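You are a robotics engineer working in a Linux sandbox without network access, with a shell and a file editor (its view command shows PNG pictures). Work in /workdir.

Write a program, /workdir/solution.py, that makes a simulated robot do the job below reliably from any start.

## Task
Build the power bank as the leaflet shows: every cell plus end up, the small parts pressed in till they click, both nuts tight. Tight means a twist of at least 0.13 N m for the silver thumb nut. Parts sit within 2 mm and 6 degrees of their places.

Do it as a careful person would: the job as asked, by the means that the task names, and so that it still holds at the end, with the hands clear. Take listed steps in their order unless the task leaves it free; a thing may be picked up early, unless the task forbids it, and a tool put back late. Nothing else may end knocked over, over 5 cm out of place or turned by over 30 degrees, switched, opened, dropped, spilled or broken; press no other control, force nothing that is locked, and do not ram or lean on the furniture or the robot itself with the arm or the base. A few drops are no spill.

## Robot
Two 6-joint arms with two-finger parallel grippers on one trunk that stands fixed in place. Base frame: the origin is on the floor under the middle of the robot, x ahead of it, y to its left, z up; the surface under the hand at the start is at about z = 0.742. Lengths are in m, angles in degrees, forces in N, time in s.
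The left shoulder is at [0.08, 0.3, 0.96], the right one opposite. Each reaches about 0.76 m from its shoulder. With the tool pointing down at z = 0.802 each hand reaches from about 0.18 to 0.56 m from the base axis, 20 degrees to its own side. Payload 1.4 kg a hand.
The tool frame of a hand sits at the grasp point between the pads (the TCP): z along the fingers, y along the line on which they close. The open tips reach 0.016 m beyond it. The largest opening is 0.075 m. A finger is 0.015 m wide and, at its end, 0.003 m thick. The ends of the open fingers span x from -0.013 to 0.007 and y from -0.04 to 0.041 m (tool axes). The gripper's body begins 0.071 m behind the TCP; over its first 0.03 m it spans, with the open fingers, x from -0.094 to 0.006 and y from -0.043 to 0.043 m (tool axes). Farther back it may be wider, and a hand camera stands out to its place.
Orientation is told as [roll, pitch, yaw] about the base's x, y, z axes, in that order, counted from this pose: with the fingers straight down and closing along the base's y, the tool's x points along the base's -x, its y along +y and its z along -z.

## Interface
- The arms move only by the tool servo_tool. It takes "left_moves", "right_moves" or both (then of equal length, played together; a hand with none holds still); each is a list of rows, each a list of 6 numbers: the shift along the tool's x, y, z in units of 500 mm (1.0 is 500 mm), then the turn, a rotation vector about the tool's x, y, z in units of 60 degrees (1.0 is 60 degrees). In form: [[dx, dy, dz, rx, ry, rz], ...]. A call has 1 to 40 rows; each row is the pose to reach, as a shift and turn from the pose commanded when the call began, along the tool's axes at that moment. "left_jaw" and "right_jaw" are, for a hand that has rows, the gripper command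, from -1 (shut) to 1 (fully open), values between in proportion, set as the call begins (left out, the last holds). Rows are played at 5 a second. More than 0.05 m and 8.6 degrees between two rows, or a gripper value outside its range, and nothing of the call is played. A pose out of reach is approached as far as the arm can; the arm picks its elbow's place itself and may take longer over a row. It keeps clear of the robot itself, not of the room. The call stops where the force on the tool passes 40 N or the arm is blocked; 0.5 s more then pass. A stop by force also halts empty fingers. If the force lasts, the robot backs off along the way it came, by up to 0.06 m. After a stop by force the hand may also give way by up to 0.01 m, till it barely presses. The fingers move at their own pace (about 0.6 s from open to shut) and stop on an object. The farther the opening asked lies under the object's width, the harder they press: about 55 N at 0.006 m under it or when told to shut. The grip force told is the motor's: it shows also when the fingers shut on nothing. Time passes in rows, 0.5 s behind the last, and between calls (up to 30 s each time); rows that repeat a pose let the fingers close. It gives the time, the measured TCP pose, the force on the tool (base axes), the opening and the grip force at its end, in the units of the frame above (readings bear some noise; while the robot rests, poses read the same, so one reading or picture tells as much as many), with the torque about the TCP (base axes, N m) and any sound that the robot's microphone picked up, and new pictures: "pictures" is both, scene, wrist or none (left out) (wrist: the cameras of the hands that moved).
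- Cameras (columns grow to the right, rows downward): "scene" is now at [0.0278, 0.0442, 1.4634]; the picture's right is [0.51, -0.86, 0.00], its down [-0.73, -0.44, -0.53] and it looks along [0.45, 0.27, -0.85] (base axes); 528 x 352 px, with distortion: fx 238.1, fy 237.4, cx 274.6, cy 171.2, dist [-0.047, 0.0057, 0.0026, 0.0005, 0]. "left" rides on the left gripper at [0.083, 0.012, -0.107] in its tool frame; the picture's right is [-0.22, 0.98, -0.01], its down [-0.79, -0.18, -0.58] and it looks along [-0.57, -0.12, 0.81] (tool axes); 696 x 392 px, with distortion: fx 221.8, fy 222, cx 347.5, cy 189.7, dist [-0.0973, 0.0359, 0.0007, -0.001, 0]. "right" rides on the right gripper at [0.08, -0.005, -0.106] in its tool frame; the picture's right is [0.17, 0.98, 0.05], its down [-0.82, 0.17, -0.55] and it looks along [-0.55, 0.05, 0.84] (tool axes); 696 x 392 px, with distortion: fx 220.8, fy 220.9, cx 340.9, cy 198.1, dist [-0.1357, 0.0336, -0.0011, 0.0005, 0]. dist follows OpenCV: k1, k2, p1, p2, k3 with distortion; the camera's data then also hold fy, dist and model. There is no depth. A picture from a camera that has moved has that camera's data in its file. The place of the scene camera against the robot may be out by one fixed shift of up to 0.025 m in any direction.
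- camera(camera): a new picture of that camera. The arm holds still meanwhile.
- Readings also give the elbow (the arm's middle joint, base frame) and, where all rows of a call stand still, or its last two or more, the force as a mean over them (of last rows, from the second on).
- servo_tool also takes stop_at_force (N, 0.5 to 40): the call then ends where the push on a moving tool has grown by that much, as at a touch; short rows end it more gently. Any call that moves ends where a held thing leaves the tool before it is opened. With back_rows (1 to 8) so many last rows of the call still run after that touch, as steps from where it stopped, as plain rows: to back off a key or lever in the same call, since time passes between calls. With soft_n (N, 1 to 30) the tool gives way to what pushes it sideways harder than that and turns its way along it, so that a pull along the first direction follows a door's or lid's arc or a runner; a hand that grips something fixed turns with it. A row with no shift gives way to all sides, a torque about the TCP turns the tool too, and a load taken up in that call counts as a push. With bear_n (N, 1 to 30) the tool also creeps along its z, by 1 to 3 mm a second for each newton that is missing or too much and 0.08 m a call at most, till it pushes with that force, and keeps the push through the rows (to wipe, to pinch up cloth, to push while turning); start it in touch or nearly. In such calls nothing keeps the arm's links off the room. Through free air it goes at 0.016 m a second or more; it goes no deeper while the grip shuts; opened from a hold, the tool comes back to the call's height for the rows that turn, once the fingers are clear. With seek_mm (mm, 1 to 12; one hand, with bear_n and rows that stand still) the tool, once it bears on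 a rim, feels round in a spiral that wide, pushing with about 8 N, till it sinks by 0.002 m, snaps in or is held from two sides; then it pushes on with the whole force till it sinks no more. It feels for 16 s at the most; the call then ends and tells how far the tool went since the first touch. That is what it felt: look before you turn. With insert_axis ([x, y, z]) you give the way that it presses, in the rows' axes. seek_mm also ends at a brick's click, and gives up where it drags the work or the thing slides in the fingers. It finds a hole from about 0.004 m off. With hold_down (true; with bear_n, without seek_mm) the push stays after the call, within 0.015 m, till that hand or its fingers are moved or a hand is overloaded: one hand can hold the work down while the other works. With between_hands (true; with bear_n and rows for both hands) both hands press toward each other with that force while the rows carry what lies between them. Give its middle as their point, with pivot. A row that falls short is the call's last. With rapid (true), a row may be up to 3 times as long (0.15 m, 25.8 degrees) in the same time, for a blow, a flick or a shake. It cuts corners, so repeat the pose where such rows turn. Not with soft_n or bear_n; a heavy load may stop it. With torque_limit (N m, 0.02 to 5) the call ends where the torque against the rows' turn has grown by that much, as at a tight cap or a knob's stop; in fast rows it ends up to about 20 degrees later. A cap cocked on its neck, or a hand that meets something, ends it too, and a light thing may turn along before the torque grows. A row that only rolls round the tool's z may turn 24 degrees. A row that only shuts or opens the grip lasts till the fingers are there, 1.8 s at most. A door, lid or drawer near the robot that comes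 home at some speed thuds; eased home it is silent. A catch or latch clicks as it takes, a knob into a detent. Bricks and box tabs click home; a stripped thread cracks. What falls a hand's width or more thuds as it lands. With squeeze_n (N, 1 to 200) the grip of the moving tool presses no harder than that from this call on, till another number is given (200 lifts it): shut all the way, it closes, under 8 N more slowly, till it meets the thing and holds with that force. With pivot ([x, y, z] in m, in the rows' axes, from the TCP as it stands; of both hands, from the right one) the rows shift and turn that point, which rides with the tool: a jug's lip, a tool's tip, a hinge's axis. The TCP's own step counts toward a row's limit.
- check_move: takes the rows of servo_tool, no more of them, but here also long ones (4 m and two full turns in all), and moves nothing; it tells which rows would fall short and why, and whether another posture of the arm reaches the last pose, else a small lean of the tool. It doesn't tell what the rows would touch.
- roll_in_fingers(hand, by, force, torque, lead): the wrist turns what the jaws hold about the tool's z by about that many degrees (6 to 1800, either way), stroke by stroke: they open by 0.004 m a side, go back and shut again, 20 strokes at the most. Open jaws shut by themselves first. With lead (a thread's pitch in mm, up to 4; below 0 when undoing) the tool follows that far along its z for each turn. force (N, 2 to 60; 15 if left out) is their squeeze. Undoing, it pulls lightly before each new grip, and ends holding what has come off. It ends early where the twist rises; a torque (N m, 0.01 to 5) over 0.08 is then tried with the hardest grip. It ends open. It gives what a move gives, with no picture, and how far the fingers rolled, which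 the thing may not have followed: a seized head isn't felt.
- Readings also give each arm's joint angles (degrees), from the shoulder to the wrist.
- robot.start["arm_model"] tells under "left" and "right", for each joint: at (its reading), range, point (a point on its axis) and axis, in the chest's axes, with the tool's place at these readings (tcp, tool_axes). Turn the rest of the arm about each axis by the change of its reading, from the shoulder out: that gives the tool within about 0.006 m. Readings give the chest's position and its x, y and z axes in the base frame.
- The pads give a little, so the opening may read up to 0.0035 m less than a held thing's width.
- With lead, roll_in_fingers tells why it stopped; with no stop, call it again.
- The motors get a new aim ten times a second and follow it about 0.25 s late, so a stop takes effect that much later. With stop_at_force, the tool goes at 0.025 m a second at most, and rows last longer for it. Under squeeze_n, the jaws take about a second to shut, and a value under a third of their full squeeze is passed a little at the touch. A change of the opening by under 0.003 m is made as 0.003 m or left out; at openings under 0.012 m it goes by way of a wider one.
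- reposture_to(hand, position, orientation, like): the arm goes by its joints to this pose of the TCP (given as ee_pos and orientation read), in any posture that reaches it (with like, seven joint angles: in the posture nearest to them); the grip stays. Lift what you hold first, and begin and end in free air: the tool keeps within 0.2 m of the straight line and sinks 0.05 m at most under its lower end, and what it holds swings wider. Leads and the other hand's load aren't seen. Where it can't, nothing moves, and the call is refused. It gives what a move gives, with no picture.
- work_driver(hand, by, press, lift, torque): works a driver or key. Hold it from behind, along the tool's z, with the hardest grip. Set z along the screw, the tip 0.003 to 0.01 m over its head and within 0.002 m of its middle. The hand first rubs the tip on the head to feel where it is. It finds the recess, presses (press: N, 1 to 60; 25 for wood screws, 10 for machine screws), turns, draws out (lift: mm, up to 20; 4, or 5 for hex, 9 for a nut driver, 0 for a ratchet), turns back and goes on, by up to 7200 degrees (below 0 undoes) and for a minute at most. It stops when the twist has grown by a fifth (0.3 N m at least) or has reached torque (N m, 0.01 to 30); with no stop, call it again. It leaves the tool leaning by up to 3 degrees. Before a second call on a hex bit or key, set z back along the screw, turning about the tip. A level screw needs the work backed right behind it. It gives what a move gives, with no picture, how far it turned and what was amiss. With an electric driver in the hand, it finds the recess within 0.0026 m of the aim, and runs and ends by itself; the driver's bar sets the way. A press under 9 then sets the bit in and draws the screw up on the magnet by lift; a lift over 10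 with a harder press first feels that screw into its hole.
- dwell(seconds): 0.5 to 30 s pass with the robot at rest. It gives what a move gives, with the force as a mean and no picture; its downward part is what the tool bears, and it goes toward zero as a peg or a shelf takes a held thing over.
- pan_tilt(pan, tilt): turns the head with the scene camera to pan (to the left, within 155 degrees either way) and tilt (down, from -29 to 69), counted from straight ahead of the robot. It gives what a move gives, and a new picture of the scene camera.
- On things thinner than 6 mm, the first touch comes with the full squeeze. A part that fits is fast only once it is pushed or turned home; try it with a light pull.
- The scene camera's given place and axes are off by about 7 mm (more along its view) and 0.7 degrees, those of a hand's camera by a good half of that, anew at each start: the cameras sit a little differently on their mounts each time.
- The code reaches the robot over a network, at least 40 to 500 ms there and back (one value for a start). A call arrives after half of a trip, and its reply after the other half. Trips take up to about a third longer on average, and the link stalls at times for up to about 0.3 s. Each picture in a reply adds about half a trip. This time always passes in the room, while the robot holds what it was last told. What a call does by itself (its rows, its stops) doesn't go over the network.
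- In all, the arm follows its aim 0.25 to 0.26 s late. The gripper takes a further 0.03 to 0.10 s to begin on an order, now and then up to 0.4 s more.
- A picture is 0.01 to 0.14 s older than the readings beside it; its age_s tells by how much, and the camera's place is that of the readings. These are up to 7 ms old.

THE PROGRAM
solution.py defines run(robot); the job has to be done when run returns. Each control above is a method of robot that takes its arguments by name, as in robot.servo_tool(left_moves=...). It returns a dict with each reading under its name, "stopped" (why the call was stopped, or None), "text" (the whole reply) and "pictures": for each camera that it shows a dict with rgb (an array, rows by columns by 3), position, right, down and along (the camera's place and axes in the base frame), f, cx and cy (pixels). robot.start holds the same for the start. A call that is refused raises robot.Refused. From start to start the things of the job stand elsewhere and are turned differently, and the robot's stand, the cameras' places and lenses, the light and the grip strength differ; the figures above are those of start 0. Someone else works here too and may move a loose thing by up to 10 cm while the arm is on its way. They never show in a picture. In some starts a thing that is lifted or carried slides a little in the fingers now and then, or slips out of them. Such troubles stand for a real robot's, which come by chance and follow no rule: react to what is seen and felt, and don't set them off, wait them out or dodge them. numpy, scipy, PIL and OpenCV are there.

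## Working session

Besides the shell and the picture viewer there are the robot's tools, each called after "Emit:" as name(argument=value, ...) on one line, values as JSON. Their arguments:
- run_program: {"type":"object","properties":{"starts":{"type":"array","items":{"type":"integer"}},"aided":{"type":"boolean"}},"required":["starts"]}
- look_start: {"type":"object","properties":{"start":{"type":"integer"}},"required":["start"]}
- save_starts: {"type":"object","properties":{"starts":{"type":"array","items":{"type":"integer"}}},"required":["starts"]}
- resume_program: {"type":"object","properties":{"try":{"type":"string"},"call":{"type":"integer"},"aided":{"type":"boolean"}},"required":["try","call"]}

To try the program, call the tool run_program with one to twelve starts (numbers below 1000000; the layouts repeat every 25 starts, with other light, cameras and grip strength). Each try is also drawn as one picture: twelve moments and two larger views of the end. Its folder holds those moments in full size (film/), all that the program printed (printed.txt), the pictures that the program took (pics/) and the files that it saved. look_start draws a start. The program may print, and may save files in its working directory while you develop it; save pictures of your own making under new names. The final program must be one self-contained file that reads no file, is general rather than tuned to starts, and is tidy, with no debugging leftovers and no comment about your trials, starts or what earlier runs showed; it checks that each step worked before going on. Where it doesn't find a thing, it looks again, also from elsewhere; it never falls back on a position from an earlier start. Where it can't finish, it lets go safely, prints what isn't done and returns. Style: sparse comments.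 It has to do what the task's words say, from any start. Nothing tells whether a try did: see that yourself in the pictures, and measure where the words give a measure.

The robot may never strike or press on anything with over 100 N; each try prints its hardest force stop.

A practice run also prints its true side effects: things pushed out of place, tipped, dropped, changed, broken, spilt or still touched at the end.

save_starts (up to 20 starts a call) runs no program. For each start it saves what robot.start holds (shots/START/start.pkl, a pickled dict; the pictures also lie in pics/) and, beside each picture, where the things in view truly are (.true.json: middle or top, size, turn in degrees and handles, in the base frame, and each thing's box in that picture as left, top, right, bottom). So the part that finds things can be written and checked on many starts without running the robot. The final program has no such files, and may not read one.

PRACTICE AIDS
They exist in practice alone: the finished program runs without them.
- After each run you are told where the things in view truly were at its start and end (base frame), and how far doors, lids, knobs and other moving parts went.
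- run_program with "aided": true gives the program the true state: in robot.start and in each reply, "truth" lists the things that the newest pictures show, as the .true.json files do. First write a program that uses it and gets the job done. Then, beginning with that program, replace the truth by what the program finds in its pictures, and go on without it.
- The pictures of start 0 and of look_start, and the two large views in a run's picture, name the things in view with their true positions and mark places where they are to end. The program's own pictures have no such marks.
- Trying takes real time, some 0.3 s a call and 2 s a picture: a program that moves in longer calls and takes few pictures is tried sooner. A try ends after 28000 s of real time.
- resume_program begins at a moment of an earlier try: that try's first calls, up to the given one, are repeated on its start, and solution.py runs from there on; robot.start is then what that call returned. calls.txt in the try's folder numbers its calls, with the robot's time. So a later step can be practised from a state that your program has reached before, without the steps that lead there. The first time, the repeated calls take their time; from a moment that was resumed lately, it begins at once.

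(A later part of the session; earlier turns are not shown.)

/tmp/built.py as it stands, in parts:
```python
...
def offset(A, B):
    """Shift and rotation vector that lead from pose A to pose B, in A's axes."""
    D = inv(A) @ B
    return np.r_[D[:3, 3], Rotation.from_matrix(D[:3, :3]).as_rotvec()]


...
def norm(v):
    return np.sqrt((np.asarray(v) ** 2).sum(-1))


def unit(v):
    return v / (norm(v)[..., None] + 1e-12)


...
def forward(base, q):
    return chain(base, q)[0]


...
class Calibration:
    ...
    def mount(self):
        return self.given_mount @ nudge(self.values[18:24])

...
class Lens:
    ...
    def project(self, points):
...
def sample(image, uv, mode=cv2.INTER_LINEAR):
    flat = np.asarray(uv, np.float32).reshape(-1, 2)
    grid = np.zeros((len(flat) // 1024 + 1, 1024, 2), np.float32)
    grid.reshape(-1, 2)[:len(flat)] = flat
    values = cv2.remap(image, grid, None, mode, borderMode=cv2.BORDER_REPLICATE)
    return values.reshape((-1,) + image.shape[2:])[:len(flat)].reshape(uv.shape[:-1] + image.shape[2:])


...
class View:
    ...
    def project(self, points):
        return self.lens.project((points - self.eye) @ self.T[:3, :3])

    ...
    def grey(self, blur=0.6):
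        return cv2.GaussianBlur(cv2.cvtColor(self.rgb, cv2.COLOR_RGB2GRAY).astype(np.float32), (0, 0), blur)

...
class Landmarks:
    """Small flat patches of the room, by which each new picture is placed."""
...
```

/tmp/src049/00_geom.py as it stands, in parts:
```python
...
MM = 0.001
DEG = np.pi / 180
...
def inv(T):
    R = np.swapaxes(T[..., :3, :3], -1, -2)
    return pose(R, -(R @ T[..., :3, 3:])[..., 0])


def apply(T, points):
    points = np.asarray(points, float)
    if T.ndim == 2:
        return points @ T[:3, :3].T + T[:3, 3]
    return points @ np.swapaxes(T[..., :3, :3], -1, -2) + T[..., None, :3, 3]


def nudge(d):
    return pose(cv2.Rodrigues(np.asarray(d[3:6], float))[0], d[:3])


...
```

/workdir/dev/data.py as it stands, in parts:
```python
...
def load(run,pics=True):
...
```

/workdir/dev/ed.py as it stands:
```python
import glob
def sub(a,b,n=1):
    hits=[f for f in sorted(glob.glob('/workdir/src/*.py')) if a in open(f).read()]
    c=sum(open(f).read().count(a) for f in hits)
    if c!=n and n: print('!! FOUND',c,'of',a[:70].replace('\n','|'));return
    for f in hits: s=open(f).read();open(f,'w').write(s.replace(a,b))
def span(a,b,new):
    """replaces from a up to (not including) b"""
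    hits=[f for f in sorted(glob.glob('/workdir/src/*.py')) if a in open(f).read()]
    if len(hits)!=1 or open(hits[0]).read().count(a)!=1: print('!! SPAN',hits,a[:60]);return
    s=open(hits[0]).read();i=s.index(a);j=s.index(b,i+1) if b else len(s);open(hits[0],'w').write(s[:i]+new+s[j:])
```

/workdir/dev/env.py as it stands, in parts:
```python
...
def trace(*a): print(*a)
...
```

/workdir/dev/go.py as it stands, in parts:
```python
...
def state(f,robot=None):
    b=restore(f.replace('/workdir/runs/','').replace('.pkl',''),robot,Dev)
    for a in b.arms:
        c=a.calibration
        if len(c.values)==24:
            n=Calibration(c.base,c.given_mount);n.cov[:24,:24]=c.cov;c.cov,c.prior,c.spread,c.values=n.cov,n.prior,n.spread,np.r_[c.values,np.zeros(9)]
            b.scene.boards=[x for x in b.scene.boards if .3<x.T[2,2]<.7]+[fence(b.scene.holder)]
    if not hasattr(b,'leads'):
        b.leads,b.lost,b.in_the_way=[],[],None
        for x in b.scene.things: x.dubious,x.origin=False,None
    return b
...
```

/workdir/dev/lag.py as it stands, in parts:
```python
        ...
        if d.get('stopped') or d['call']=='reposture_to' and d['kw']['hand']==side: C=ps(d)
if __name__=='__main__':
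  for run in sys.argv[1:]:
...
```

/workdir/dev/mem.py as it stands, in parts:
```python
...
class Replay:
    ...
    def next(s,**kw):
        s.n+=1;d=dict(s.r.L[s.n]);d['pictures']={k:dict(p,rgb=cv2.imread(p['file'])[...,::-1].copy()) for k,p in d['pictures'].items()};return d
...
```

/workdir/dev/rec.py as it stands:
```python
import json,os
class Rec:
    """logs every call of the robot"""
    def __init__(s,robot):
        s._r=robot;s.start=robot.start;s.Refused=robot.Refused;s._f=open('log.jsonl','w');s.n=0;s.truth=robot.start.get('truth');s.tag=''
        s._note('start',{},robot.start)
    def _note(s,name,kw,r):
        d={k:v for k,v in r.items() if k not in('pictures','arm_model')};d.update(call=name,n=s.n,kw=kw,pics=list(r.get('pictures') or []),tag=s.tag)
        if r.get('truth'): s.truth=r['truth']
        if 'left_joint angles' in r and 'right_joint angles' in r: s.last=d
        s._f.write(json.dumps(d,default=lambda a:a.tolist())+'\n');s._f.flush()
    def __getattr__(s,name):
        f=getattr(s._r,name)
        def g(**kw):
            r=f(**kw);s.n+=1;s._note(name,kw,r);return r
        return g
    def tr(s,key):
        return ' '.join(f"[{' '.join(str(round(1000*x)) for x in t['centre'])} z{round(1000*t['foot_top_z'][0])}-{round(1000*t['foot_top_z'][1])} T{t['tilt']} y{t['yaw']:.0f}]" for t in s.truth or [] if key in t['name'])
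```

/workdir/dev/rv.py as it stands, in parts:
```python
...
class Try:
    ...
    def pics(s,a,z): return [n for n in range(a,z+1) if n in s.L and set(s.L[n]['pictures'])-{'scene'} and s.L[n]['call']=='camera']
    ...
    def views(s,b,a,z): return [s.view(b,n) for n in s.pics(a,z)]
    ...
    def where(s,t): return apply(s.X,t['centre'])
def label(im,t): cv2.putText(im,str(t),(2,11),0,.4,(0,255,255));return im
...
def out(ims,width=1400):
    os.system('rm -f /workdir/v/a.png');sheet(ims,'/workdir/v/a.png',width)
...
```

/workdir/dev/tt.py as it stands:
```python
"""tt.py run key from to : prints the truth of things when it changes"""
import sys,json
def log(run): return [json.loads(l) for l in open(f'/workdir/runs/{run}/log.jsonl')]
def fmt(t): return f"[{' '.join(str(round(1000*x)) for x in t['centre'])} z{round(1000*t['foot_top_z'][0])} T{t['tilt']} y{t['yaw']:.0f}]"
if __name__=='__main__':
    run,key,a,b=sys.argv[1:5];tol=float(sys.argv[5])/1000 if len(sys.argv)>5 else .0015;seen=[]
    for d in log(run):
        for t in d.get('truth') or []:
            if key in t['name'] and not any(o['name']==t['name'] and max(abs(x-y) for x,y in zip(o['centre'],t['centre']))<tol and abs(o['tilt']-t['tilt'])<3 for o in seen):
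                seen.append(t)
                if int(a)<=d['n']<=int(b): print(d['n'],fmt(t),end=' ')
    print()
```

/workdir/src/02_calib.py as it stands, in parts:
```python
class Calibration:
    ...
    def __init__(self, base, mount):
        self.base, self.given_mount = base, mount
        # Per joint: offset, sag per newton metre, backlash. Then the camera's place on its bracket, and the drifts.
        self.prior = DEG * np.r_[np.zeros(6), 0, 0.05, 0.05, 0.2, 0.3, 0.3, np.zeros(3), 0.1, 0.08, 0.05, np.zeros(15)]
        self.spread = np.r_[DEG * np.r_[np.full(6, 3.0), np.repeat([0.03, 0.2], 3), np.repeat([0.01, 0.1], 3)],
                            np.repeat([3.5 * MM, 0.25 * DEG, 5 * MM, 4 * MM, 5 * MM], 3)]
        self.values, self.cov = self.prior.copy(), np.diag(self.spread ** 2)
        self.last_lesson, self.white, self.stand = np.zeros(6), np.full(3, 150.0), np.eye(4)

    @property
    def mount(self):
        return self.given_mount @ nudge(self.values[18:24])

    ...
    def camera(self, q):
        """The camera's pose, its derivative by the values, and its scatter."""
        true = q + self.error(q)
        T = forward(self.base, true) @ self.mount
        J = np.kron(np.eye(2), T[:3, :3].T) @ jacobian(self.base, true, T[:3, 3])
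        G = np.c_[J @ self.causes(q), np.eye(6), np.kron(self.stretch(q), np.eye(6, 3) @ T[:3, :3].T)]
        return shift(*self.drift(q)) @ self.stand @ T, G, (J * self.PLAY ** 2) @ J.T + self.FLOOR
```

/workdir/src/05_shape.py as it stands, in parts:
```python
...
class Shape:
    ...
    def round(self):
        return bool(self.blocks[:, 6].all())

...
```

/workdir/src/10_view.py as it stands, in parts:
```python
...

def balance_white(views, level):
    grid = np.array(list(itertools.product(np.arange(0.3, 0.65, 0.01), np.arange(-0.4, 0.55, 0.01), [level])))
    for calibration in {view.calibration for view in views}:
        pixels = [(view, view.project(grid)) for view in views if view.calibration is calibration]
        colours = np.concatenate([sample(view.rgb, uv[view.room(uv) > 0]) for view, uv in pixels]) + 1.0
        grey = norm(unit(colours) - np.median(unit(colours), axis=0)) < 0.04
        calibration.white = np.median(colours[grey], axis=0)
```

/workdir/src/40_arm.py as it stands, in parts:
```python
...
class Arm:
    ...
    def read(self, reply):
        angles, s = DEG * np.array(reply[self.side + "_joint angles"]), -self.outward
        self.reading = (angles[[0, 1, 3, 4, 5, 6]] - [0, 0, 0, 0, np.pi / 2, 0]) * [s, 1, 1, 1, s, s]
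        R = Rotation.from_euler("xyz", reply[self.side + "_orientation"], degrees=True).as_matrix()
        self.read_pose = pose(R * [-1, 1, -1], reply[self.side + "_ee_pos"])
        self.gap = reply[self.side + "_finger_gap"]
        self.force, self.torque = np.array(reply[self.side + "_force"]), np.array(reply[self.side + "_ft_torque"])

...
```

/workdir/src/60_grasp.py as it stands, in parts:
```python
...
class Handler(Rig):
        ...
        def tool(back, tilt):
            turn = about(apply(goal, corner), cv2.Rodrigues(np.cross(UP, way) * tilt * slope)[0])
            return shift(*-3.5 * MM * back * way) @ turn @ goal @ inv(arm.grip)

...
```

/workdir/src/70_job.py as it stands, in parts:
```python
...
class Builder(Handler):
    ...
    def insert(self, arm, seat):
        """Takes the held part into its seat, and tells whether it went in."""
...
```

View /workdir/v/a.png

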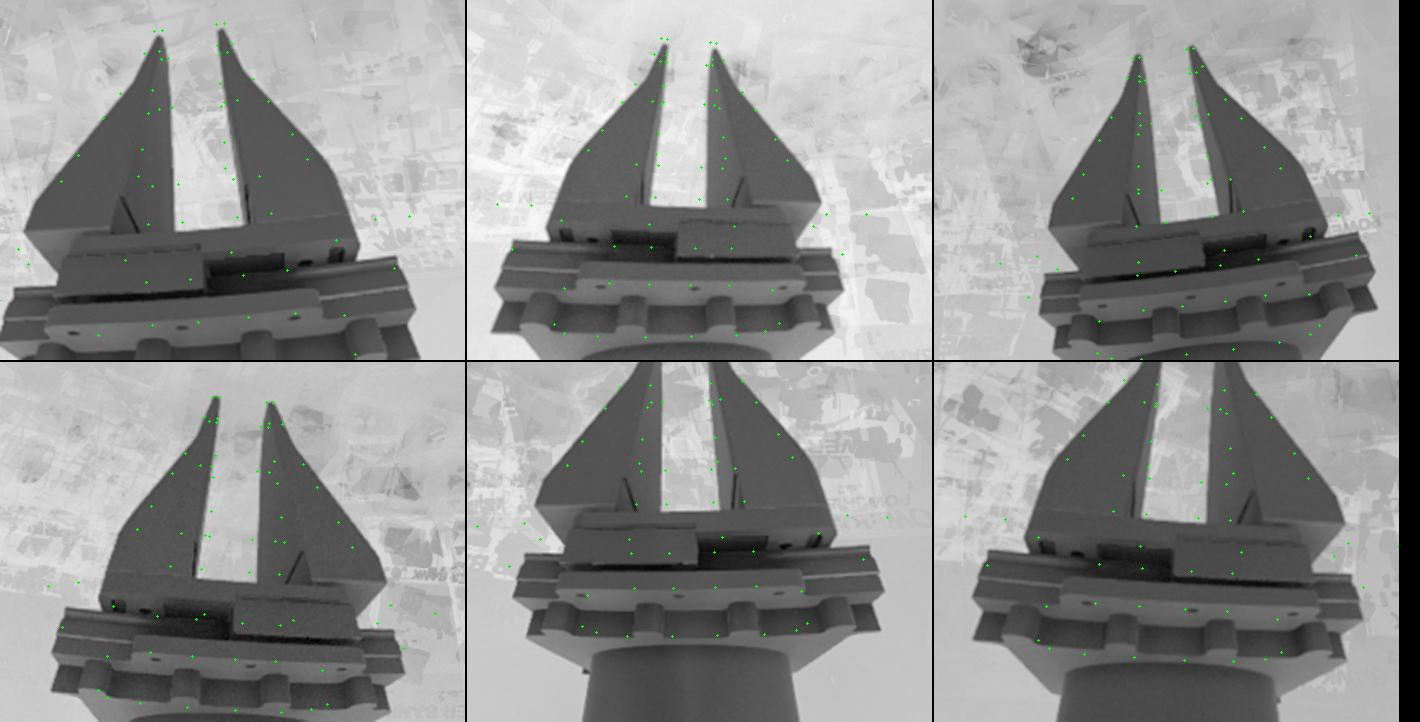

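```bash
cd /workdir && cat src/25_fit.py; grep -n "mount" src/*.py | grep -v "^src/02" | cut -c1-60; grep -n "HAND\b\|FINGER\|PAD" src/*.py | cut -c1-150; sed -n 1,45p src/30_scene.py
```

```text
# ---------------------------------------------------------------- fitting shapes to pictures

def nudges(twists):
    return pose(Rotation.from_rotvec(twists[:, 3:]).as_matrix(), twists[:, :3])


def blockers(view, thing, others):
    """The solids of all that may stand between the camera and the thing."""
    sight, planes = thing.middle - view.eye, [view.hands]
    for other in others:
        along = np.clip((other.middle - view.eye) @ sight / (sight @ sight), 0, 1)
        if other is not thing and norm(view.eye + along * sight - other.middle) < other.radius + along * thing.radius:
            planes.append(other.shape.planes(other.T) - [0, 0, 0, 0.3 * MM])
    return np.concatenate(planes)


def outline(view, thing, others):
    """The edge points that the view should show, in the thing's frame, with their directions and weights."""
    points, tangents, weights = thing.shape.edges_seen(thing.T, view.eye)
    world = apply(thing.T, points)
    k = (view.room(view.project(world)) > 1) & ~hidden(view.eye, world, blockers(view, thing, others))
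    return points[k], tangents[k], weights[k]


def across(view, T, points, tangents):
    uv = view.project(apply(T, points))
    along = unit(view.project(apply(T, points + 0.2 * MM * tangents)) - uv)
    return uv, along[..., ::-1] * [1, -1]


def edge_offsets(view, T, points, tangents, reach):
    """For each edge point: its pixel, the normal there, and how far along it the picture's edge lies."""
    uv, normals = across(view, T, points, tangents)
    along, steps = normals[:, ::-1] * [1, -1], np.arange(-reach - 1, reach + 1.1, 0.5)
    taps = uv[:, None, None] + steps[:, None, None] * normals[:, None, None] + [[-1], [0], [1]] * along[:, None, None]
    colours = sample(view.tone, taps, cv2.INTER_CUBIC)
    profile = colours.mean(2)
    slope = norm(profile[:, 2:] - profile[:, :-2])
    before, peak, after, steps = slope[:, :-2], slope[:, 1:-1], slope[:, 2:], steps[2:-2]
    contrast = peak / (profile[:, 2:-2].mean(2) + 0.25)
    valid = (peak > before) & (peak >= after) & (contrast > 0.03)
    valid &= peak > 0.7 * norm(colours[:, 2:-2, 2] - colours[:, 2:-2, 0])
    # A picture's edge belongs to the nearest of the shape's edges.
    apart = points - points[:, None]
    lengthwise = (apart * tangents[:, None]).sum(-1)
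    gaps = uv @ normals.T - (uv * normals).sum(1)
    beside = ((abs(uv @ along.T - (uv * along).sum(1)) < 2.5).T & (abs(normals @ normals.T) > 0.9)
              & (norm(apart) ** 2 - lengthwise ** 2 > (0.9 * MM) ** 2))
    left, right = (np.where(beside & (side * gaps.T > 0), side * gaps.T, 99).min(1, initial=99) for side in (-1, 1))
    merit = valid * contrast / (contrast + 0.1) * np.exp(-(steps / reach) ** 2)
    merit *= (steps > -left[:, None] / 2) & (steps < right[:, None] / 2)
    k = np.arange(len(uv)), merit.argmax(1)
    found = steps[k[1]] + 0.25 * (after[k] - before[k]) / np.maximum(2 * peak[k] - after[k] - before[k], 1e-6)
    sureness = (merit[k] > 0) * contrast[k] / (contrast[k] + 0.06)
    return uv, normals, np.where(merit[k] > 0, found, 0), sureness, np.clip(np.minimum(left, right) / 2 - 0.8, 0.05, 1)


def fit(things, views, others=(), reaches=(3, 2, 1.5), loose_views=False, rescale=False):
    """Moves the things, and the views if they are loose, within their doubt till the edges agree."""
    bodies = list(things) + (list(views) if loose_views else [])
    starts, size = [body.T for body in bodies], 6 * len(bodies)
    prior = linalg.block_diag(*[np.linalg.inv(body.cov) for body in bodies], 1e3 if rescale else 1e14)
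    for reach in reaches:
        groups = []
        for thing, view in itertools.product(things, views):
            points, tangents, weights = outline(view, thing, {*others, *things})
            if len(points) > 3:
                uv, normals, found, sureness, plain = edge_offsets(view, thing.T, points, tangents, reach)
                groups.append((thing, view, points / thing.shape.scale, uv + normals * found[:, None], normals,
                               weights * plain, sureness))
        for _ in range(3):
            H = prior.copy()
            g = prior @ np.r_[np.concatenate([offset(start, body.T) for start, body in zip(starts, bodies)]), 0]
            tally = {thing: np.array([0, 1e-9]) for thing in things}
            for thing, view, points, goals, normals, weights, sureness in groups:
                world = apply(thing.T, points * thing.shape.scale)
                error = ((view.project(world) - goals) * normals).sum(1)
                pull = (view.slopes(world, MM * np.eye(3)) @ normals[..., None])[..., 0] / MM
                J = np.zeros((len(error), size + 1))
                J[:, -1] = (pull * (world - thing.T[:3, 3])).sum(1)
                for body, sign in ((thing, 1), (view, -1))[:1 + loose_views]:
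                    own, k = sign * pull @ body.T[:3, :3], 6 * bodies.index(body)
                    J[:, k:k + 6] = np.c_[own, np.cross(apply(inv(body.T), world), own)]
                w = weights * sureness / (1 + (3 * error / reach) ** 2)
                w /= 0.25 ** 2 * (1 + w.sum() / 40)
                H, g = H + (J.T * w) @ J, g + (J.T * w) @ error
                tally[thing] += (weights * (sureness > 0) * (abs(error) < 0.8)).sum(), weights.sum()
            step = -np.linalg.solve(H, g)
            for body, twist in zip(bodies, step[:size].reshape(-1, 6)):
                body.T = body.T @ nudge(twist)
            for shape in {thing.shape for thing in things} if rescale else ():
                shape.scale *= 1 + step[-1]
    for k, thing in enumerate(things):
        thing.agreement, thing.seen = tally[thing][0] / tally[thing][1], tally[thing][1]
        thing.scatter = np.sqrt(np.diag(np.linalg.inv(H))[6 * k:6 * k + 6])


def likeness(thing, views, others, colour_weight=0.8):
    """A function that rates poses near the thing's present one by edges and colours."""
    sights = []
    for view in views:
        planes, spots = blockers(view, thing, others), {}
        for colour, points in thing.shape.spots_seen(thing.T, view.eye).items():
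            world = apply(thing.T, points)
            shown = (view.room(view.project(world)) > 0) & ~hidden(view.eye, world, planes)
            if shown.any():
                spots[colour] = points[shown]
        points, tangents, weights = outline(view, thing, others)
        few = np.s_[::len(points) // 90 + 1]
        sights.append((view, points[few], tangents[few], weights[few] ** 2, spots))

    def rate(poses, slack):
        edges, total, colours = np.zeros(len(poses)), 8.0, collections.defaultdict(list)
        for view, points, tangents, weights, spots in sights:
            uv, normals = across(view, poses, points, tangents)
            x, y = normals[..., 0], normals[..., 1]
            field = sample(view.edge_field(slack * view.lens.f[0] / norm(thing.middle - view.eye)), uv)
            edges += np.clip(field[..., 0] * (x * x - y * y) + field[..., 1] * 2 * x * y, 0, 1) @ weights
            total += weights.sum()
            for colour, points in spots.items():
                colours[colour].append(view.shows(colour, view.project(apply(poses, points))))
        shares = [(shown.sum(1) + 1) / (shown.shape[1] + 1.3) for shown in map(np.hstack, colours.values())] or [0]
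        return edges / total * (1 - colour_weight * (1 - np.prod(shares, axis=0) ** (1 / len(shares))))

    return rate


def search(thing, views, others=(), count=200, colour_weight=0.8):
    """Finds the best pose within the thing's doubt, from coarse to fine, and returns its rating."""
    rate, root = likeness(thing, views, others, colour_weight), np.linalg.cholesky(thing.cov)
    slack = max(norm(root[:3]).max(), 0.7 * thing.radius * norm(root[3:]).max())
    best, spread = np.zeros((1, 6)), 1.0
    while True:
        trials = np.r_[best, best[RANDOM.integers(len(best), size=count)] + spread * RANDOM.normal(size=(count, 6))]
        ratings = rate(thing.T @ nudges(trials @ root.T), 0.6 * slack * spread)
        best = trials[np.argsort(0.003 * norm(trials) ** 2 - ratings)[:count // 20]]
        spread *= 0.55
        if slack * spread < 0.3 * MM:
            break
    thing.T = thing.T @ nudge(root @ best[0])
    return rate(thing.T[None], 0)[0]


def anchor(view, thing, others):
    """Corrects the pose of a view that shows few landmarks by a thing whose place is known."""
    trial, seen = Thing(thing.shape, thing.T), inv(thing.T) @ view.T
    trial.cov = adjoint(seen) @ view.cov @ adjoint(seen).T * (1 + 20 / (1 + view.support))
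    if view.support < 12 and search(trial, [view], others, 400) > 0.3:
        view.T = thing.T @ inv(trial.T) @ view.T
    fit([Thing(thing.shape, thing.T).doubt(0.2, 0.1, 0.01, 0.2)], [view], others, loose_views=True)


def best_views(views, thing, count):
    box = thing.corners
    worth = np.array([(view.room(view.project(box)) > 0).mean() ** 2 * view.lens.f[0] / norm(view.eye - thing.middle)
                      for view in views])
    ways, chosen = unit(np.array([view.eye for view in views]) - thing.middle), []
    while len(chosen) < count and worth.max() > 0:
        chosen.append(views[worth.argmax()])
        worth = worth * np.minimum(norm(ways - ways[worth.argmax()]) / 0.6, 1) ** 0.3
    return chosen


def polarity(cell, views, others):
    """Votes for the cell's top being its plus end, which has a reddish spot in a white ring; the other end is plain."""
    shifts, votes = np.array(list(itertools.product(np.arange(-2, 2.1, 0.8), repeat=3))) * [1, 1, 2], 0.0
    for view, end in itertools.product(views, (1, -1)):
        pattern = np.r_[1.2 * compass(4), 5.7 * compass(8)] + (32.5 + 32.5 * end) * UP
        disc, discs = (apply(cell.T, cell.shape.scale * (pattern + by)) for by in (0, shifts[:, None]))
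        size = end * unit(view.eye - disc[0]) @ cell.T[:3, 2] * view.lens.f[0] * MM / norm(view.eye - disc[0])
        if size > 0.42 and view.room(view.project(disc)).all() and not hidden(view.eye, disc, blockers(view, cell, others)).any():
            tint = np.log(sample(view.tone, view.project(discs)) + 0.06) @ [1, -1.5, 0]
            votes += end * size * np.clip(10 * (tint[:, :4].mean(1) - tint[:, 4:].max(1)).max() - 1.7, -1, 2)
    return votes
src/10_view.py:75:        return self.T @ inv(self.calibrati
src/40_arm.py:107:        parts = [gripper_balls(round(self.
src/50_rig.py:192:        camera = apply(arm.calibration.mou
src/50_rig.py:204:        sights = apply(arm.calibration.mou
src/50_rig.py:206:        q, cameras = arm.joints(tools), to
src/50_rig.py:223:            seen &= ~hidden(arm.calibratio
src/60_grasp.py:86:        outer = np.r_[apply(arm.calibrati
src/00_geom.py:119:HAND = np.array([0.044, 0.0, 0.1663])
src/00_geom.py:132:    return pose(R, points[-1] + R @ HAND), np.array(points + points[-1:]), np.array(axes)
src/00_geom.py:147:    W = T[..., :3, 3] - R @ HAND - base
src/05_shape.py:248:FINGER = MM * np.array([[14.2, -6.5, 6.5, 3], [0, -20, 6.5, 5], [-21, -40, 6.5, 10], [-31, -50, 6.5, 13],
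src/05_shape.py:259:                 for z, back, front, thick in FINGER]
src/50_rig.py:214:        few = np.r_[hand[::40], hand[hand[:, 3] > 0.02], [(*-HAND, 0.05)]]
src/60_grasp.py:20:PAD = MM * np.array([(x, 0, z) for x in np.arange(-9, 6.6, 0.5) for z in np.arange(-5, 14.1, 0.5) if z + abs(x) < 20])
src/60_grasp.py:44:            pad = PAD @ tool_axes(0, lean * DEG).T


# ---------------------------------------------------------------- finding things

def table_tilt(points):
    """The rotation that makes the flat patches near each other lie level."""
    steps = (points[:, None] - points).reshape(-1, 3)
    steps, slope = steps[(norm(steps) < 0.12) & (abs(steps[:, 2]) < 4 * MM)], np.zeros(2)
    for tolerance in np.geomspace(2 * MM, 0.4 * MM, 40):
        weighted = steps[:, :2] * np.exp(-((steps[:, 2] - steps[:, :2] @ slope) / tolerance) ** 2 / 2)[:, None]
        slope = np.linalg.solve(weighted.T @ steps[:, :2], weighted.T @ steps[:, 2])
    return Rotation.from_rotvec([-slope[1], slope[0], 0]).as_matrix()


def leaning_boards(points, level):
    """The leaflets, as solid slabs fitted to the landmarks above the table."""
    points, boards = points[points[:, 2] > level + 0.035], []
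    while len(points) > 30 and len(boards) < 2:
        a, b, c = points[RANDOM.integers(len(points), size=(3, 400))]
        normals = unit(np.cross(b - a, c - a))
        near = (abs(points @ normals.T - (a * normals).sum(1)) < 3 * MM) & (abs(abs(normals[:, 2]) - 0.5) < 0.3)
        on = near[:, near.sum(0).argmax()]
        on &= norm(points - np.median(points[on], axis=0)) < 0.3
        if on.sum() < 25:
            break
        middle = points[on].mean(0)
        normal = np.linalg.svd(points[on] - middle, full_matrices=False)[2][2]
        normal = normal * np.sign(normal[2])
        if abs(normal[2] - 0.5) > 0.3:
            points = points[~on]
            continue
        side = unit(np.cross(UP, normal))
        T = pose(np.c_[side, np.cross(normal, side), normal], middle)
        left, right = np.percentile((points[on] - middle) @ side, (0.5, 99.5)) / MM
        boards.append(Thing(Shape("leaflet").solid(-250, 0, right - left + 50, 440, ((left + right) / 2, 0)), T))
        points = points[boards[-1].shape.distance(T, points) > 0.03]
    return boards


def fence(holder):
    """A bound short of the wall at the left end of the bench."""
    return Thing(Shape("wall").solid(-50, 750, 200, 1400, (640 * np.sign(holder.T[1, 0]), 0)), holder.T)


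class Mosaic:
```

```bash
cd /workdir && sed -n 1,22p src/00_geom.py | grep import; cat > dev/fing.py <<'E'
from rv import *
from scipy import optimize,ndimage
D=pickle.load(open('/tmp/fing.pkl','rb'))
def field(grey,lens,mount,gap):
    at=lambda *p:np.median(sample(grey,lens.project(apply(inv(mount),np.array([(6*MM,s*(gap/2+y*MM),z*MM) for s in (1,-1) for y,z in p])))))
    level=(at((4,-15),(6,-30),(8,-45))+at((12,0),(18,-15),(23,-30),(28,-45)))/2
    dark=(cv2.resize(grey[:,150:550],None,fx=3,fy=3,interpolation=cv2.INTER_CUBIC)<level).astype('u1')
    return cv2.resize(cv2.distanceTransform(1-dark,cv2.DIST_L2,0)-cv2.distanceTransform(dark,cv2.DIST_L2,0),None,fx=1/3,fy=1/3,interpolation=cv2.INTER_AREA)/3
for d in D:
    d['gap']=np.median(d['gaps']);d['F']=field(np.percentile(d['S'],75,axis=0).astype('f'),d['lens'],d['mount'],d['gap'])
    d['F0']=field(d['open'].astype('f'),d['lens'],d['mount'],d['gap0'])
SP=np.r_[1.2*MM,1.2*MM,2.5*MM,[.4*DEG]*3]
def res(d,P,w,F='F',gap='gap'):
    Q=P*MM+[0,d[gap]/2,0];Q=np.r_[Q,Q*[1,-1,1]]
    uv=d['lens'].project(apply(inv(d['mount'])@nudge(w[:6]*SP),Q))
    return ndimage.map_coordinates(d[F],[uv[:,1],uv[:,0]-150],order=1,mode='nearest')-.2*w[6]
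def solve(d,P,w=np.zeros(7),**k):
    return optimize.least_squares(lambda w:np.r_[res(d,P,w,**k)/.25,w],w,loss='soft_l1',diff_step=None,max_nfev=40).x
if __name__=='__main__':
    zs=np.r_[12,8:-69:-4]
    P=np.array([(5,.8,15)]+[(6,np.interp(-z,[-14,0,21,31,44,52,72],[2,5,11,14.5,19,21,22]),z) for z in zs]+[(x,22,-70) for x in (0,-8)])
    free=np.ones(P.shape);free[0,1]=0;free[1:-2,2]=0;free[-2:,0]=0
    P0=P.copy();W=np.zeros((len(D),7));n=P.size
    for it in range(14):
        H=np.zeros((n+7*len(D),)*2);g=np.zeros(len(H));R=[]
        for i,d in enumerate(D):
            r=res(d,P,W[i]);J=np.zeros((len(r),n+7));R.append(r)
            for a in range(3): J[np.arange(len(r)),np.tile(np.arange(len(P)),2)*3+a]=(res(d,P+.2*np.eye(3)[a],W[i])-res(d,P-.2*np.eye(3)[a],W[i]))/.4
            for a in range(7): J[:,n+a]=(res(d,P,W[i]+.1*np.eye(7)[a])-res(d,P,W[i]-.1*np.eye(7)[a]))/.2
            s=max(.2,2*.6**it);w=1/(s*s+r*r/4);at=np.r_[:n,n+7*i:n+7*i+7]
            H[np.ix_(at,at)]+=(J.T*w)@J;g[at]+=(J.T*w)@r
        pr=np.r_[np.where(free,[1,1/25,1/25],1e6).ravel(),np.ones(W.size)];H+=np.diag(pr);g+=pr*np.r_[(P-P0).ravel(),W.ravel()]
        st=-np.linalg.solve(H,g);P=P+st[:n].reshape(-1,3);W=W+st[n:].reshape(-1,7)
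    R=np.array(R).reshape(-1,len(P))
    print(np.c_[P,np.median(abs(R),0)*1.48].round(2).tolist())
    U=np.r_[SP/np.repeat([MM,DEG],3),.2];print((W*U).mean(0),(W*U).std(0))
    for d,w in zip(D,W):
        if d['run'][:3]=='049' and d['side']=='right':
            w0=solve(d,P,w,F='F0',gap='gap0');print(d['run'],(w*U).round(1),((w0-w)*U).round(1),np.median(abs(res(d,P,w0,'F0','gap0'))).round(2))
    pickle.dump((P,W),open('/tmp/fingP.pkl','wb'))
E
python dev/fing.py
```

```text
import collections
import contextlib
import functools
import heapq
import itertools
import cv2
import numpy as np
import scipy.sparse as sparse
from scipy import linalg
from scipy.spatial import cKDTree
from scipy.spatial.distance import cdist
from scipy.spatial.transform import Rotation
[[4.36, 0.8, 13.57, 0.18], [4.52, 3.42, 12.0, 0.12], [4.51, 4.16, 8.0, 0.13], [4.69, 4.82, 4.0, 0.14], [4.8, 5.48, -0.0, 0.14], [5.02, 6.09, -4.0, 0.13], [5.18, 6.69, -8.0, 0.14], [5.24, 7.38, -12.0, 0.13], [5.51, 8.23, -16.0, 0.17], [5.43, 9.89, -20.0, 0.15], [5.83, 11.25, -24.0, 0.14], [5.97, 12.81, -28.0, 0.18], [5.92, 14.53, -32.0, 0.12], [5.94, 16.17, -36.0, 0.17], [5.92, 17.87, -40.0, 0.17], [6.06, 19.43, -44.0, 0.17], [6.12, 21.07, -48.0, 0.17], [6.77, 22.22, -52.0, 0.15], [7.96, 22.84, -56.0, 0.23], [9.69, 22.94, -60.0, 0.41], [-0.55, 26.6, -64.0, 0.52], [9.92, 22.86, -68.0, 0.8], [-0.0, 24.71, -74.59, 0.25], [-8.0, 27.4, -71.17, 0.34]]
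[-0.4   0.69  2.75  0.03 -0.02  0.08 -0.  ] [0.83 0.48 1.12 0.24 0.19 0.49 0.15]
049_start200 [-1.7  1.1  2.7  0.1 -0.2  0.2 -0.3] [ 0.2  0.1  0.5 -0.  -0.  -0.  -0. ] 0.44
049_start204 [-1.2  1.6  2.6  0.   0.2  0.8 -0.1] [ 0.2  0.3 -0.4 -0.  -0.1  0.2 -0. ] 0.63
049_start205 [-0.5  0.9  2.3  0.1 -0.   0.5  0.1] [ 0.9  0.2 -1.8  0.2 -0.2  0.  -0. ] 0.38
049_start206 [-2.2  0.8  0.8 -0.4 -0.1 -0.8 -0.1] [ 0.5 -0.4  0.2  0.   0.2  0.  -0. ] 0.29
049_start209 [-0.6  0.8  1.9  0.3  0.2  0.5  0.1] [-0. -0. -0.  0.  0. -0. -0.] 1.3
049_start212 [ 0.9  0.6  3.9 -0.2  0.1 -0.  -0.1] [ 0.1 -0.3 -0.   0.   0.   0.2  0. ] 0.55
049_start216 [ 1.1  0.9  5.3 -0.2 -0.1  0.1 -0.1] [-0.2 -0.   1.2 -0.1 -0.1  0.1  0. ] 0.63
049_start218 [-0.9  1.2  1.5 -0.4 -0.1 -0.1 -0.5] [-0.3 -0.5  1.5  1.1  0.3  0.4 -0.1] 1.18
049_start219 [-0.5  0.9  2.   0.   0.3 -0.1 -0.1] [-0.4  0.   0.9 -0.1 -0.2  0.1 -0.3] 0.4
049_start221 [-1.4  0.9  1.1 -0.1  0.1  0.4 -0.2] [ 0.3  0.  -0.5 -0.1 -0.   0.1 -0. ] 0.46
049_start223 [ 0.4  0.7  3.3 -0.3 -0.1 -0.8 -0.2] [ 0.4 -0.4  0.3 -0.  -0.1  0.  -0. ] 0.35
049_start224 [-0.8  1.   2.3 -0.1  0.2  0.2 -0. ] [ 0.4 -0.1 -0.1 -0.1  0.1 -0.  -0. ] 0.64
```

```bash
cd /workdir && sed -i 's/zs=np.r_\[12,8:-69:-4\]/zs=np.r_[12,8:-57:-4]/; s/\[(x,22,-70) for x in (0,-8)\]/[(x,23,-60) for x in (2,-6)]/; s/P0=P.copy();W=np.zeros((len(D),7))/P0=P.copy();W=np.zeros((len(D),7));W0=np.tile([-.3\/1.2,.7\/1.2,2.1\/2.5,0,0,0,0],(len(D),1));W=W0.copy()/; s/(P-P0).ravel(),W.ravel()/(P-P0).ravel(),(W-W0).ravel()/; s/range(14)/range(24)/' dev/fing.py && python - <<'E'
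s=open('dev/fing.py').read()
s=s.replace("        st=-np","        for a in range(6): at=n+a+7*np.arange(len(D));H[np.ix_(at,at)]+=10;g[at]+=10*(W-W0)[:,a].sum()\n        st=-np")
open('dev/fing.py','w').write(s)
E
python dev/fing.py; sed -n '/^class Scene/,/def find_holder/p' src/30_scene.py | head -50
```

```text
[[6.47, 0.8, 10.98, 0.13], [5.98, 2.31, 12.0, 0.13], [6.16, 3.46, 8.0, 0.15], [5.95, 4.28, 4.0, 0.15], [6.0, 4.98, 0.0, 0.16], [5.99, 5.71, -4.0, 0.17], [6.0, 6.37, -8.0, 0.14], [6.04, 7.06, -12.0, 0.11], [6.2, 7.91, -16.0, 0.16], [5.94, 9.68, -20.0, 0.15], [6.11, 11.21, -24.0, 0.17], [6.13, 12.87, -28.0, 0.18], [5.88, 14.73, -32.0, 0.14], [5.79, 16.47, -36.0, 0.14], [5.77, 18.17, -40.0, 0.16], [5.67, 19.9, -44.0, 0.15], [5.7, 21.57, -48.0, 0.13], [6.38, 22.66, -52.0, 0.16], [7.7, 23.15, -56.0, 0.35], [2.0, 25.69, -64.36, 0.21], [-6.0, 28.22, -61.85, 0.75]]
[-0.3   0.69  2.11  0.   -0.   -0.   -0.04] [0.76 0.41 1.24 0.14 0.14 0.27 0.16]
049_start200 [-0.9  0.8  1.8  0.2  0.1 -0.2  0.2] [-0.2  0.3 -0.4 -0.2 -0.3 -0.3 -0.3] 0.58
049_start204 [-1.4  1.5  2.1  0.1  0.1  0.7 -0.3] [-0.1  0.2 -0.4 -0.1 -0.5  0.2 -0.3] 0.44
049_start205 [-0.3  0.9  1.4  0.1 -0.2  0.3  0.2] [ 0.1  0.1  0.5  0.1  0.  -0.1 -0. ] 0.31
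049_start206 [-1.6  0.4 -0.3  0.1  0.  -0.5  0.1] [ 0.5 -0.7 -2.   0.2 -0.4 -0.1 -0.2] 0.5
049_start209 [-0.5  0.7  1.1  0.2  0.1 -0.   0. ] [ 0.5  0.2 -1.4 -0.  -0.1 -0.1 -0.2] 0.71
049_start212 [ 0.7  0.5  3.7  0.   0.1  0.4 -0.2] [ 0.1 -0.  -0.9  0.1  0.   0.1 -0.4] 0.35
049_start216 [ 1.5  0.6  4.   0.1 -0.2  0.3 -0.1] [-0.4  0.2  0.7  0.1 -0.  -0.   0. ] 0.48
049_start218 [ 0.2  0.8 -0.4  0.1  0.   0.3 -0.3] [-0.7  0.1  0.6  0.   0.1  0.1 -0. ] 0.84
049_start219 [-0.5  0.7  1.2  0.2  0.1 -0.3 -0.1] [ 0.1  0.   0.1 -0.  -0.   0.  -0. ] 0.42
049_start221 [-1.6  0.7  0.4  0.2 -0.2  0.3 -0.3] [-0.2  0.  -0.2 -0.  -0.   0.1 -0.5] 0.38
049_start223 [ 0.6  0.5  2.8  0.1  0.  -0.3 -0.2] [ 0.3  0.1  0.   0.3 -0.2  0.5  0. ] 0.56
049_start224 [-0.8  0.8  1.6 -0.1  0.  -0.  -0. ] [ 0.2 -0.7 -0.7  0.2  0.2 -0.2 -0.4] 0.37
class Scene:
    """The table, the holder, the parts and what else stands about."""

    AREA = (0.1, -0.7), (0.85, 0.85)

    def __init__(self, views):
        self.views, self.shapes = list(views), make_shapes()
        self.things, self.risers, self.mistaken = [], [], []
        self.level, self.landmarks = rough_alignment(views), Landmarks()
        self.add_landmarks(views, UP, self.level + np.arange(-0.02, 0.036, 0.002))
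        stand = about(np.array([0.5, 0, self.level]), table_tilt(self.landmarks.points))
        self.landmarks = Landmarks()
        for view in views:
            view.T, view.calibration.stand = stand @ view.T, stand
            view.mask_hand(2)
        self.add_landmarks(views, UP, self.level + np.arange(-0.02, 0.036, 0.002))
        facing = rot(2, -12 * DEG) @ rot(1, -55 * DEG) @ UP
        self.add_landmarks(views, facing, facing @ [0.75, 0, self.level] + np.arange(-0.15, 0.15, 0.003))
        self.boards = leaning_boards(self.landmarks.points, self.level)
        balance_white(views, self.level)

    def add_landmarks(self, views, normal, depths):
        for view in views:
            nearest = sorted(self.views, key=lambda other: norm(other.eye - view.eye))
            self.landmarks.extend(view, nearest[1:11], normal, depths)
        for _ in range(2):
            self.landmarks.refine(self.views)

    def named(self, name):
        return [thing for thing in self.things if thing.shape.name == name]

    def loose(self, name=None):
        return [t for t in self.things if t.shape.name in ([name] if name else PARTS) and t not in self.stack]

    def clearance(self, balls, skip=(), table=True, room=0.03):
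        if table:
            heights = balls @ [0, 0, 1, -1] - self.level
            low = balls[heights < room + 0.02]
            to_clutter = self.clutter.query(low[:, :3], distance_upper_bound=0.08)[0] - low[:, 3] - 0.01
            room = min(heights.min(), to_clutter.min(initial=room))
        for thing in self.things + self.boards + self.risers:
            near = balls[norm(balls[:, :3] - thing.middle) - balls[:, 3] < thing.radius + room]
            if len(near) and thing not in skip:
                room = min(room, (thing.shape.distance(thing.T, near[:, :3]) - near[:, 3]).min())
        return room

    def inside(self, points, skip):
        hit = np.zeros(points.shape[:-1], bool)
        for thing in {*self.things, *self.boards, *self.risers} - {skip}:
            near = norm(points - thing.middle) < thing.radius
```

```bash
cd /workdir && python - <<'E'
import sys;sys.path.insert(0,'dev')
from ed import *
sub("from scipy import linalg\n","from scipy import linalg, ndimage, optimize\n")
sub("self.base, self.given_mount = base, mount","self.base, self.given_mount, self.mount = base, mount, mount")
sub('''    def mount(self):
        return''','''    def bracket(self):
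        """The camera's place at the end of the arm; the mount is its place against the fingers."""
        return''')
sub("T = forward(self.base, true) @ self.mount","T = forward(self.base, true) @ self.bracket")
sub('''def balance_white(views, level):''','''def find_fingers(views):
    """Finds where a camera sits against its fingers, by their dark outline before changing backgrounds."""
    def shown(image, points, twist=np.zeros(6)):
        both = ((MM * np.array(points) + [0, gap / 2, 0])[:, None] * [(1, 1, 1), (1, -1, 1)]).reshape(-1, 3)
        return ndimage.map_coordinates(image, lens.project(apply(inv(c.bracket) @ nudge(twist), both)).T[::-1], order=1, mode="nearest")

    def misfit(w):
        return np.r_[(shown(field, edge, usual + spread * w[:6]) - 0.15 * w[6]) / 0.25, w]

    c, lens, gap = views[0].calibration, views[0].lens, np.median([view.gap for view in views])
    usual, spread = MM * np.array([-0.3, 0.7, 2.1, 0, 0, 0]), np.r_[MM * np.array([1, 0.7, 2]), [0.25 * DEG] * 3]
    edge = [(6, np.interp(z, (-53, -49, -16, 8, 12), (22.8, 22, 7.85, 3.5, 2.3)), z) for z in range(-52, 13, 4)] + [(2, 25.7, -64.4)]
    grey = np.percentile([view.grey(0.3) for view in views], 75, axis=0)
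    dark, light = (np.median(shown(grey, [(6, y - z / 4, z) for z in range(-45, -10, 5)])) for y in (0, 17))
    hand = (cv2.resize(grey, None, fx=3, fy=3, interpolation=cv2.INTER_CUBIC) < (dark + light) / 2).astype(np.uint8)
    outside, inside = (cv2.distanceTransform(mask, cv2.DIST_L2, cv2.DIST_MASK_PRECISE) / 3 for mask in (1 - hand, hand))
    field = cv2.resize(outside - inside, grey.shape[::-1], interpolation=cv2.INTER_AREA)
    c.mount = inv(nudge(usual + spread * optimize.least_squares(misfit, np.zeros(7), loss="soft_l1").x[:6])) @ c.bracket


def balance_white(views, level):''')
sub('''        self.landmarks = Landmarks()
        for view in views:''','''        self.landmarks = Landmarks()
        for _, own in itertools.groupby(views, lambda view: view.calibration):
            find_fingers(list(own))
        for view in views:''')
sub('''[[14.2, -6.5, 6.5, 3], [0, -20, 6.5, 5], [-21, -40, 6.5, 10], [-31, -50, 6.5, 13],
                        [-44, -70, 6.5, 17], [-52, -92, 6.5, 19], [-72, -92, 6.5, 20]]''','''[[14.2, -6.5, 6.5, 3], [0, -20, 6.5, 5], [-16, -35, 6.5, 8], [-31, -50, 6.5, 14],
                        [-44, -70, 6.5, 19.5], [-52, -92, 6.5, 22], [-72, -92, 6.5, 22]]''')
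s=open('dev/go.py').read()
s=s.replace("        c=a.calibration\n","        c=a.calibration\n        if 'mount' not in c.__dict__: c.mount=c.bracket\n");open('dev/go.py','w').write(s)
E
cat > dev/side.py <<'E'
from rv import *
def refit(t,b):
    for a in b.arms:
        V=[]
        for n in [n for n in t.pics(0,t.marks[0]) if a.side in t.L[n]['pictures']][:10]:
            d=t.L[n];p=dict(d['pictures'][a.side]);p['rgb']=cv2.imread(p['file'])[...,::-1].copy();V.append(View(p,a.calibration,a.reading,d[a.side+'_finger_gap']))
        find_fingers(V)
    return [a.calibration.mount for a in b.arms]
if __name__=='__main__':
  ims=[]
  for run in sys.argv[1:]:
    t=Try(run);acc={'left':[],'right':[]};b=t.state(0);M=refit(t,b);O={a.side:(offset(np.eye(4),a.calibration.bracket@inv(m))[:3]/MM).round(1) for a,m in zip(b.arms,M)}
    for l in open(t.dir+'/trace.txt'):
        if ' gauge' in l and 'None' not in l and int(l.split()[0])<900:
            n=int(l.split()[0]);P=t.pics(n-12,n);d=t.L[n]
            if len(acc['left' if 'right' in d['pictures'] else 'right'])>5: continue
            b=t.state(n);arm=next((a for a in b.arms if a.held),None)
            if not arm: continue
            for a,m in zip(b.arms,M): a.read(d);a.calibration.mount=m
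            e=apply(inv(arm.tool),(arm.partner.tool@arm.partner.calibration.mount)[:3,3])
            own=[p for p in P if arm.side in t.L[p]['pictures']]
            if abs(unit(e)[1])<.6 or not own or arm.side in d['pictures']: continue
            t.view(b,own[-1]);T=arm.tool;v=t.view(b,n)
            gx,gz=np.meshgrid(np.arange(-16,12,.125),np.arange(2,22,.125));y=np.sign(e[1])*(arm.gap/2+2*MM)
            uv=v.project(apply(T,np.stack([gx*MM,y+0*gx,gz*MM],-1)))
            a=sample(v.rgb,uv,cv2.INTER_CUBIC).astype('f');acc[arm.side].append(a/np.median(a[:40,80:150])*60)
    for s,A in acc.items():
      if A:
        im=(255*np.clip(np.mean(A,0)/200,0,1)**.7).astype('u1')[...,::-1].copy()
        cv2.polylines(im,[np.int32([[(x/MM+16)*8,(z/MM-2)*8] for z,x in [FINGER[1,:2],FINGER[0,:2],FINGER[0,::2],FINGER[1,::2]]])],False,(0,255,0))
        ims.append(label(im,f'{run}{s[0]} {len(A)} {O[s]}'))
  out(ims,1350)
E
python dev/side.py 049.200 049.204 049.205 049.206 049.209 049.212 049.216 049.218 049.221 049.223 049.224
```

```text
(no output)
```

View /workdir/v/a.png

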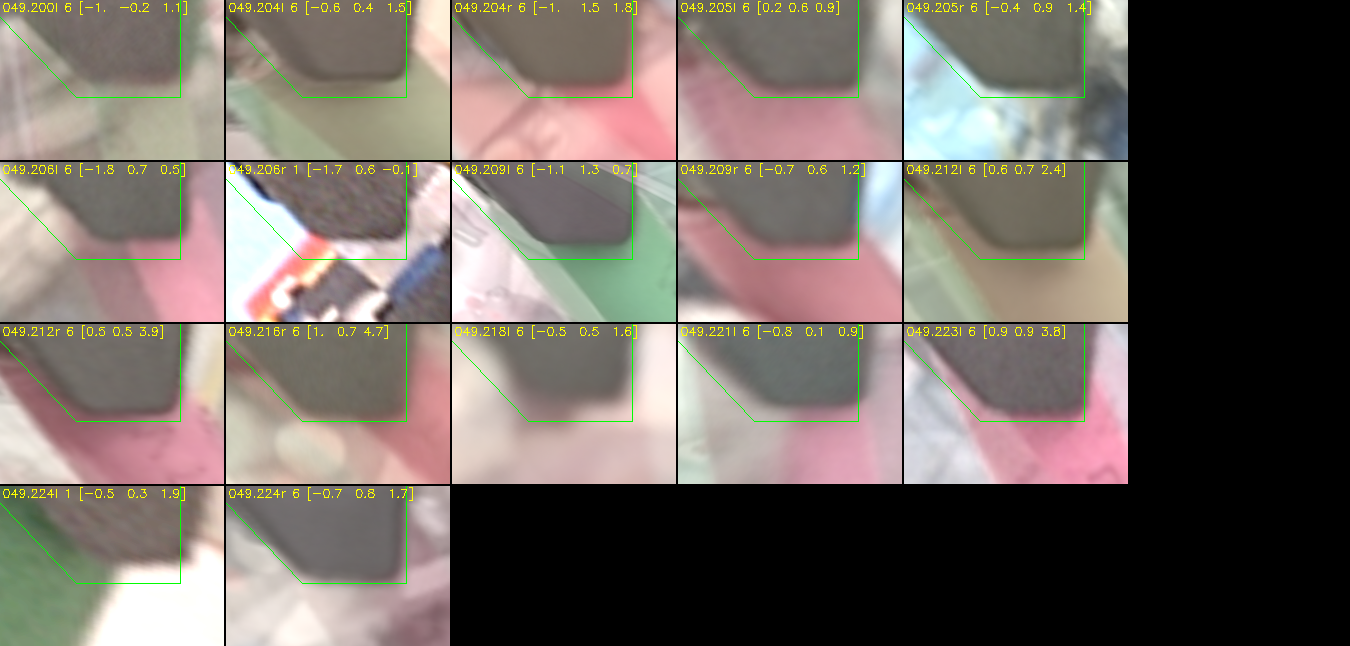

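```bash
cd /workdir && python - <<'E'
s=open('dev/side.py').read()
s=s.replace("  ims=[]\n","  ims=[];tips={}\n").replace(">5: continue",">9: continue").replace("<900","<1100")
s=s.replace("""        ims.append(label(im,f'{run}{s[0]} {len(A)} {O[s]}'))""","""        G=np.array([cv2.GaussianBlur(a,(0,0),2) for a in A]);nz=lambda g:(g/g.max(1,keepdims=True)).mean(0)
        z=(nz(norm(np.diff(G[:,50:130,105:150].mean(2),axis=1))).argmax()+50.5)/8+2;x=(nz(norm(np.diff(G[:,5:55,155:205].mean(1),axis=1))).argmax()+155.5)/8-16
        cv2.circle(im,(int((x+16)*8),int((z-2)*8)),3,(0,0,255));tips[t.run,s]=apply(inv(M[s=='right']),MM*np.array([x,0,z])),len(A)
        ims.append(label(im,f'{run}{s[0]} {len(A)} {O[s]}'))""")
s+="  pickle.dump(tips,open(f'/tmp/tips{sys.argv[1][:3]}.pkl','wb'))\n"
open('dev/side.py','w').write(s)
E
(python dev/side.py $(ls runs | grep 048_) & sleep 5; python dev/side.py $(ls runs | grep 049_); wait)
cat > dev/fing2.py <<'E'
from fing import *
tips={**pickle.load(open('/tmp/tips048.pkl','rb')),**pickle.load(open('/tmp/tips049.pkl','rb'))}
E=[(d,tips[d['run'],d['side']][0]) for d in D if tips.get((d['run'],d['side']),(0,0))[1]>=3]
def ev(P,sp=(1,.7,2,.25,.15),sig=.25,show=False):
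    o=[];S=np.r_[np.array(sp[:3])*MM,[sp[3]*DEG]*3]/SP;S=np.r_[S,sp[4]/.2];U=np.r_[MM*np.array([-.3,.7,2.1,0,0,0])/SP,0];P=np.array(P,float)
    for d,tip in E:
        w=U+S*optimize.least_squares(lambda w:np.r_[res(d,P,U+S*w)/sig,w],np.zeros(7),loss='soft_l1').x
        o.append(np.r_[apply(inv(nudge(w[:6]*SP))@d['mount'],tip)[::2]/MM,w[2]*2.5,w[6]*.2,d['gap']/MM,apply(d['mount'],tip)[::2]/MM,d['side']=='left'])
    o=np.array(o);print(sp,np.median(o,0)[:2],(1.48*np.median(abs(o-np.median(o,0)),0))[:2],o.std(0)[:2])
    if show: print(len(o),o.mean(0),o.std(0),np.corrcoef(o.T)[:2].round(1))
    return o
prof=[(6, np.interp(z, (-53, -49, -16, 8, 12), (22.8, 22, 7.85, 3.5, 2.3)), z) for z in range(-52, 13, 4)]
if __name__=='__main__':
    ev(prof+[(2,25.7,-64.4)],show=True);ev(prof);ev(prof+[(2,25.7,-64.4)],(2,.7,5,.25,.15));ev(prof+[(2,25.7,-64.4)],(.5,.7,5,.1,.15));ev(prof+[(2,25.7,-64.4)],(1,.7,5,.25,.5));ev(prof+[(2,25.7,-64.4),prof[-1]]*4,(1,.7,5,.25,.5))
E
python dev/fing2.py
```

```text
(1, 0.7, 2, 0.25, 0.15) [ 7.37 13.2 ] [0.73 0.44] [0.74 0.74]
33 [ 7.35 13.09  2.11 -0.06 20.    7.12 15.2   0.58] [0.74 0.74 1.33 0.16 0.31 0.99 1.67 0.49] [[ 1.  -0.2 -0.3  0.1 -0.1  0.6 -0.3  0.6]
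 [-0.2  1.   0.2 -0.   0.3  0.3  0.6 -0.3]]
(1, 0.7, 2, 0.25, 0.15) [ 7.06 13.39] [0.87 0.89] [0.93 0.91]
(2, 0.7, 5, 0.25, 0.15) [ 7.25 13.2 ] [0.78 0.87] [0.92 0.8 ]
(0.5, 0.7, 5, 0.1, 0.15) [ 7.16 13.06] [1.22 0.53] [0.99 0.72]
(1, 0.7, 5, 0.25, 0.5) [ 7.27 12.88] [1.13 0.42] [0.93 0.46]
(1, 0.7, 5, 0.25, 0.5) [ 7.46 12.93] [1.04 0.51] [0.85 0.63]
```

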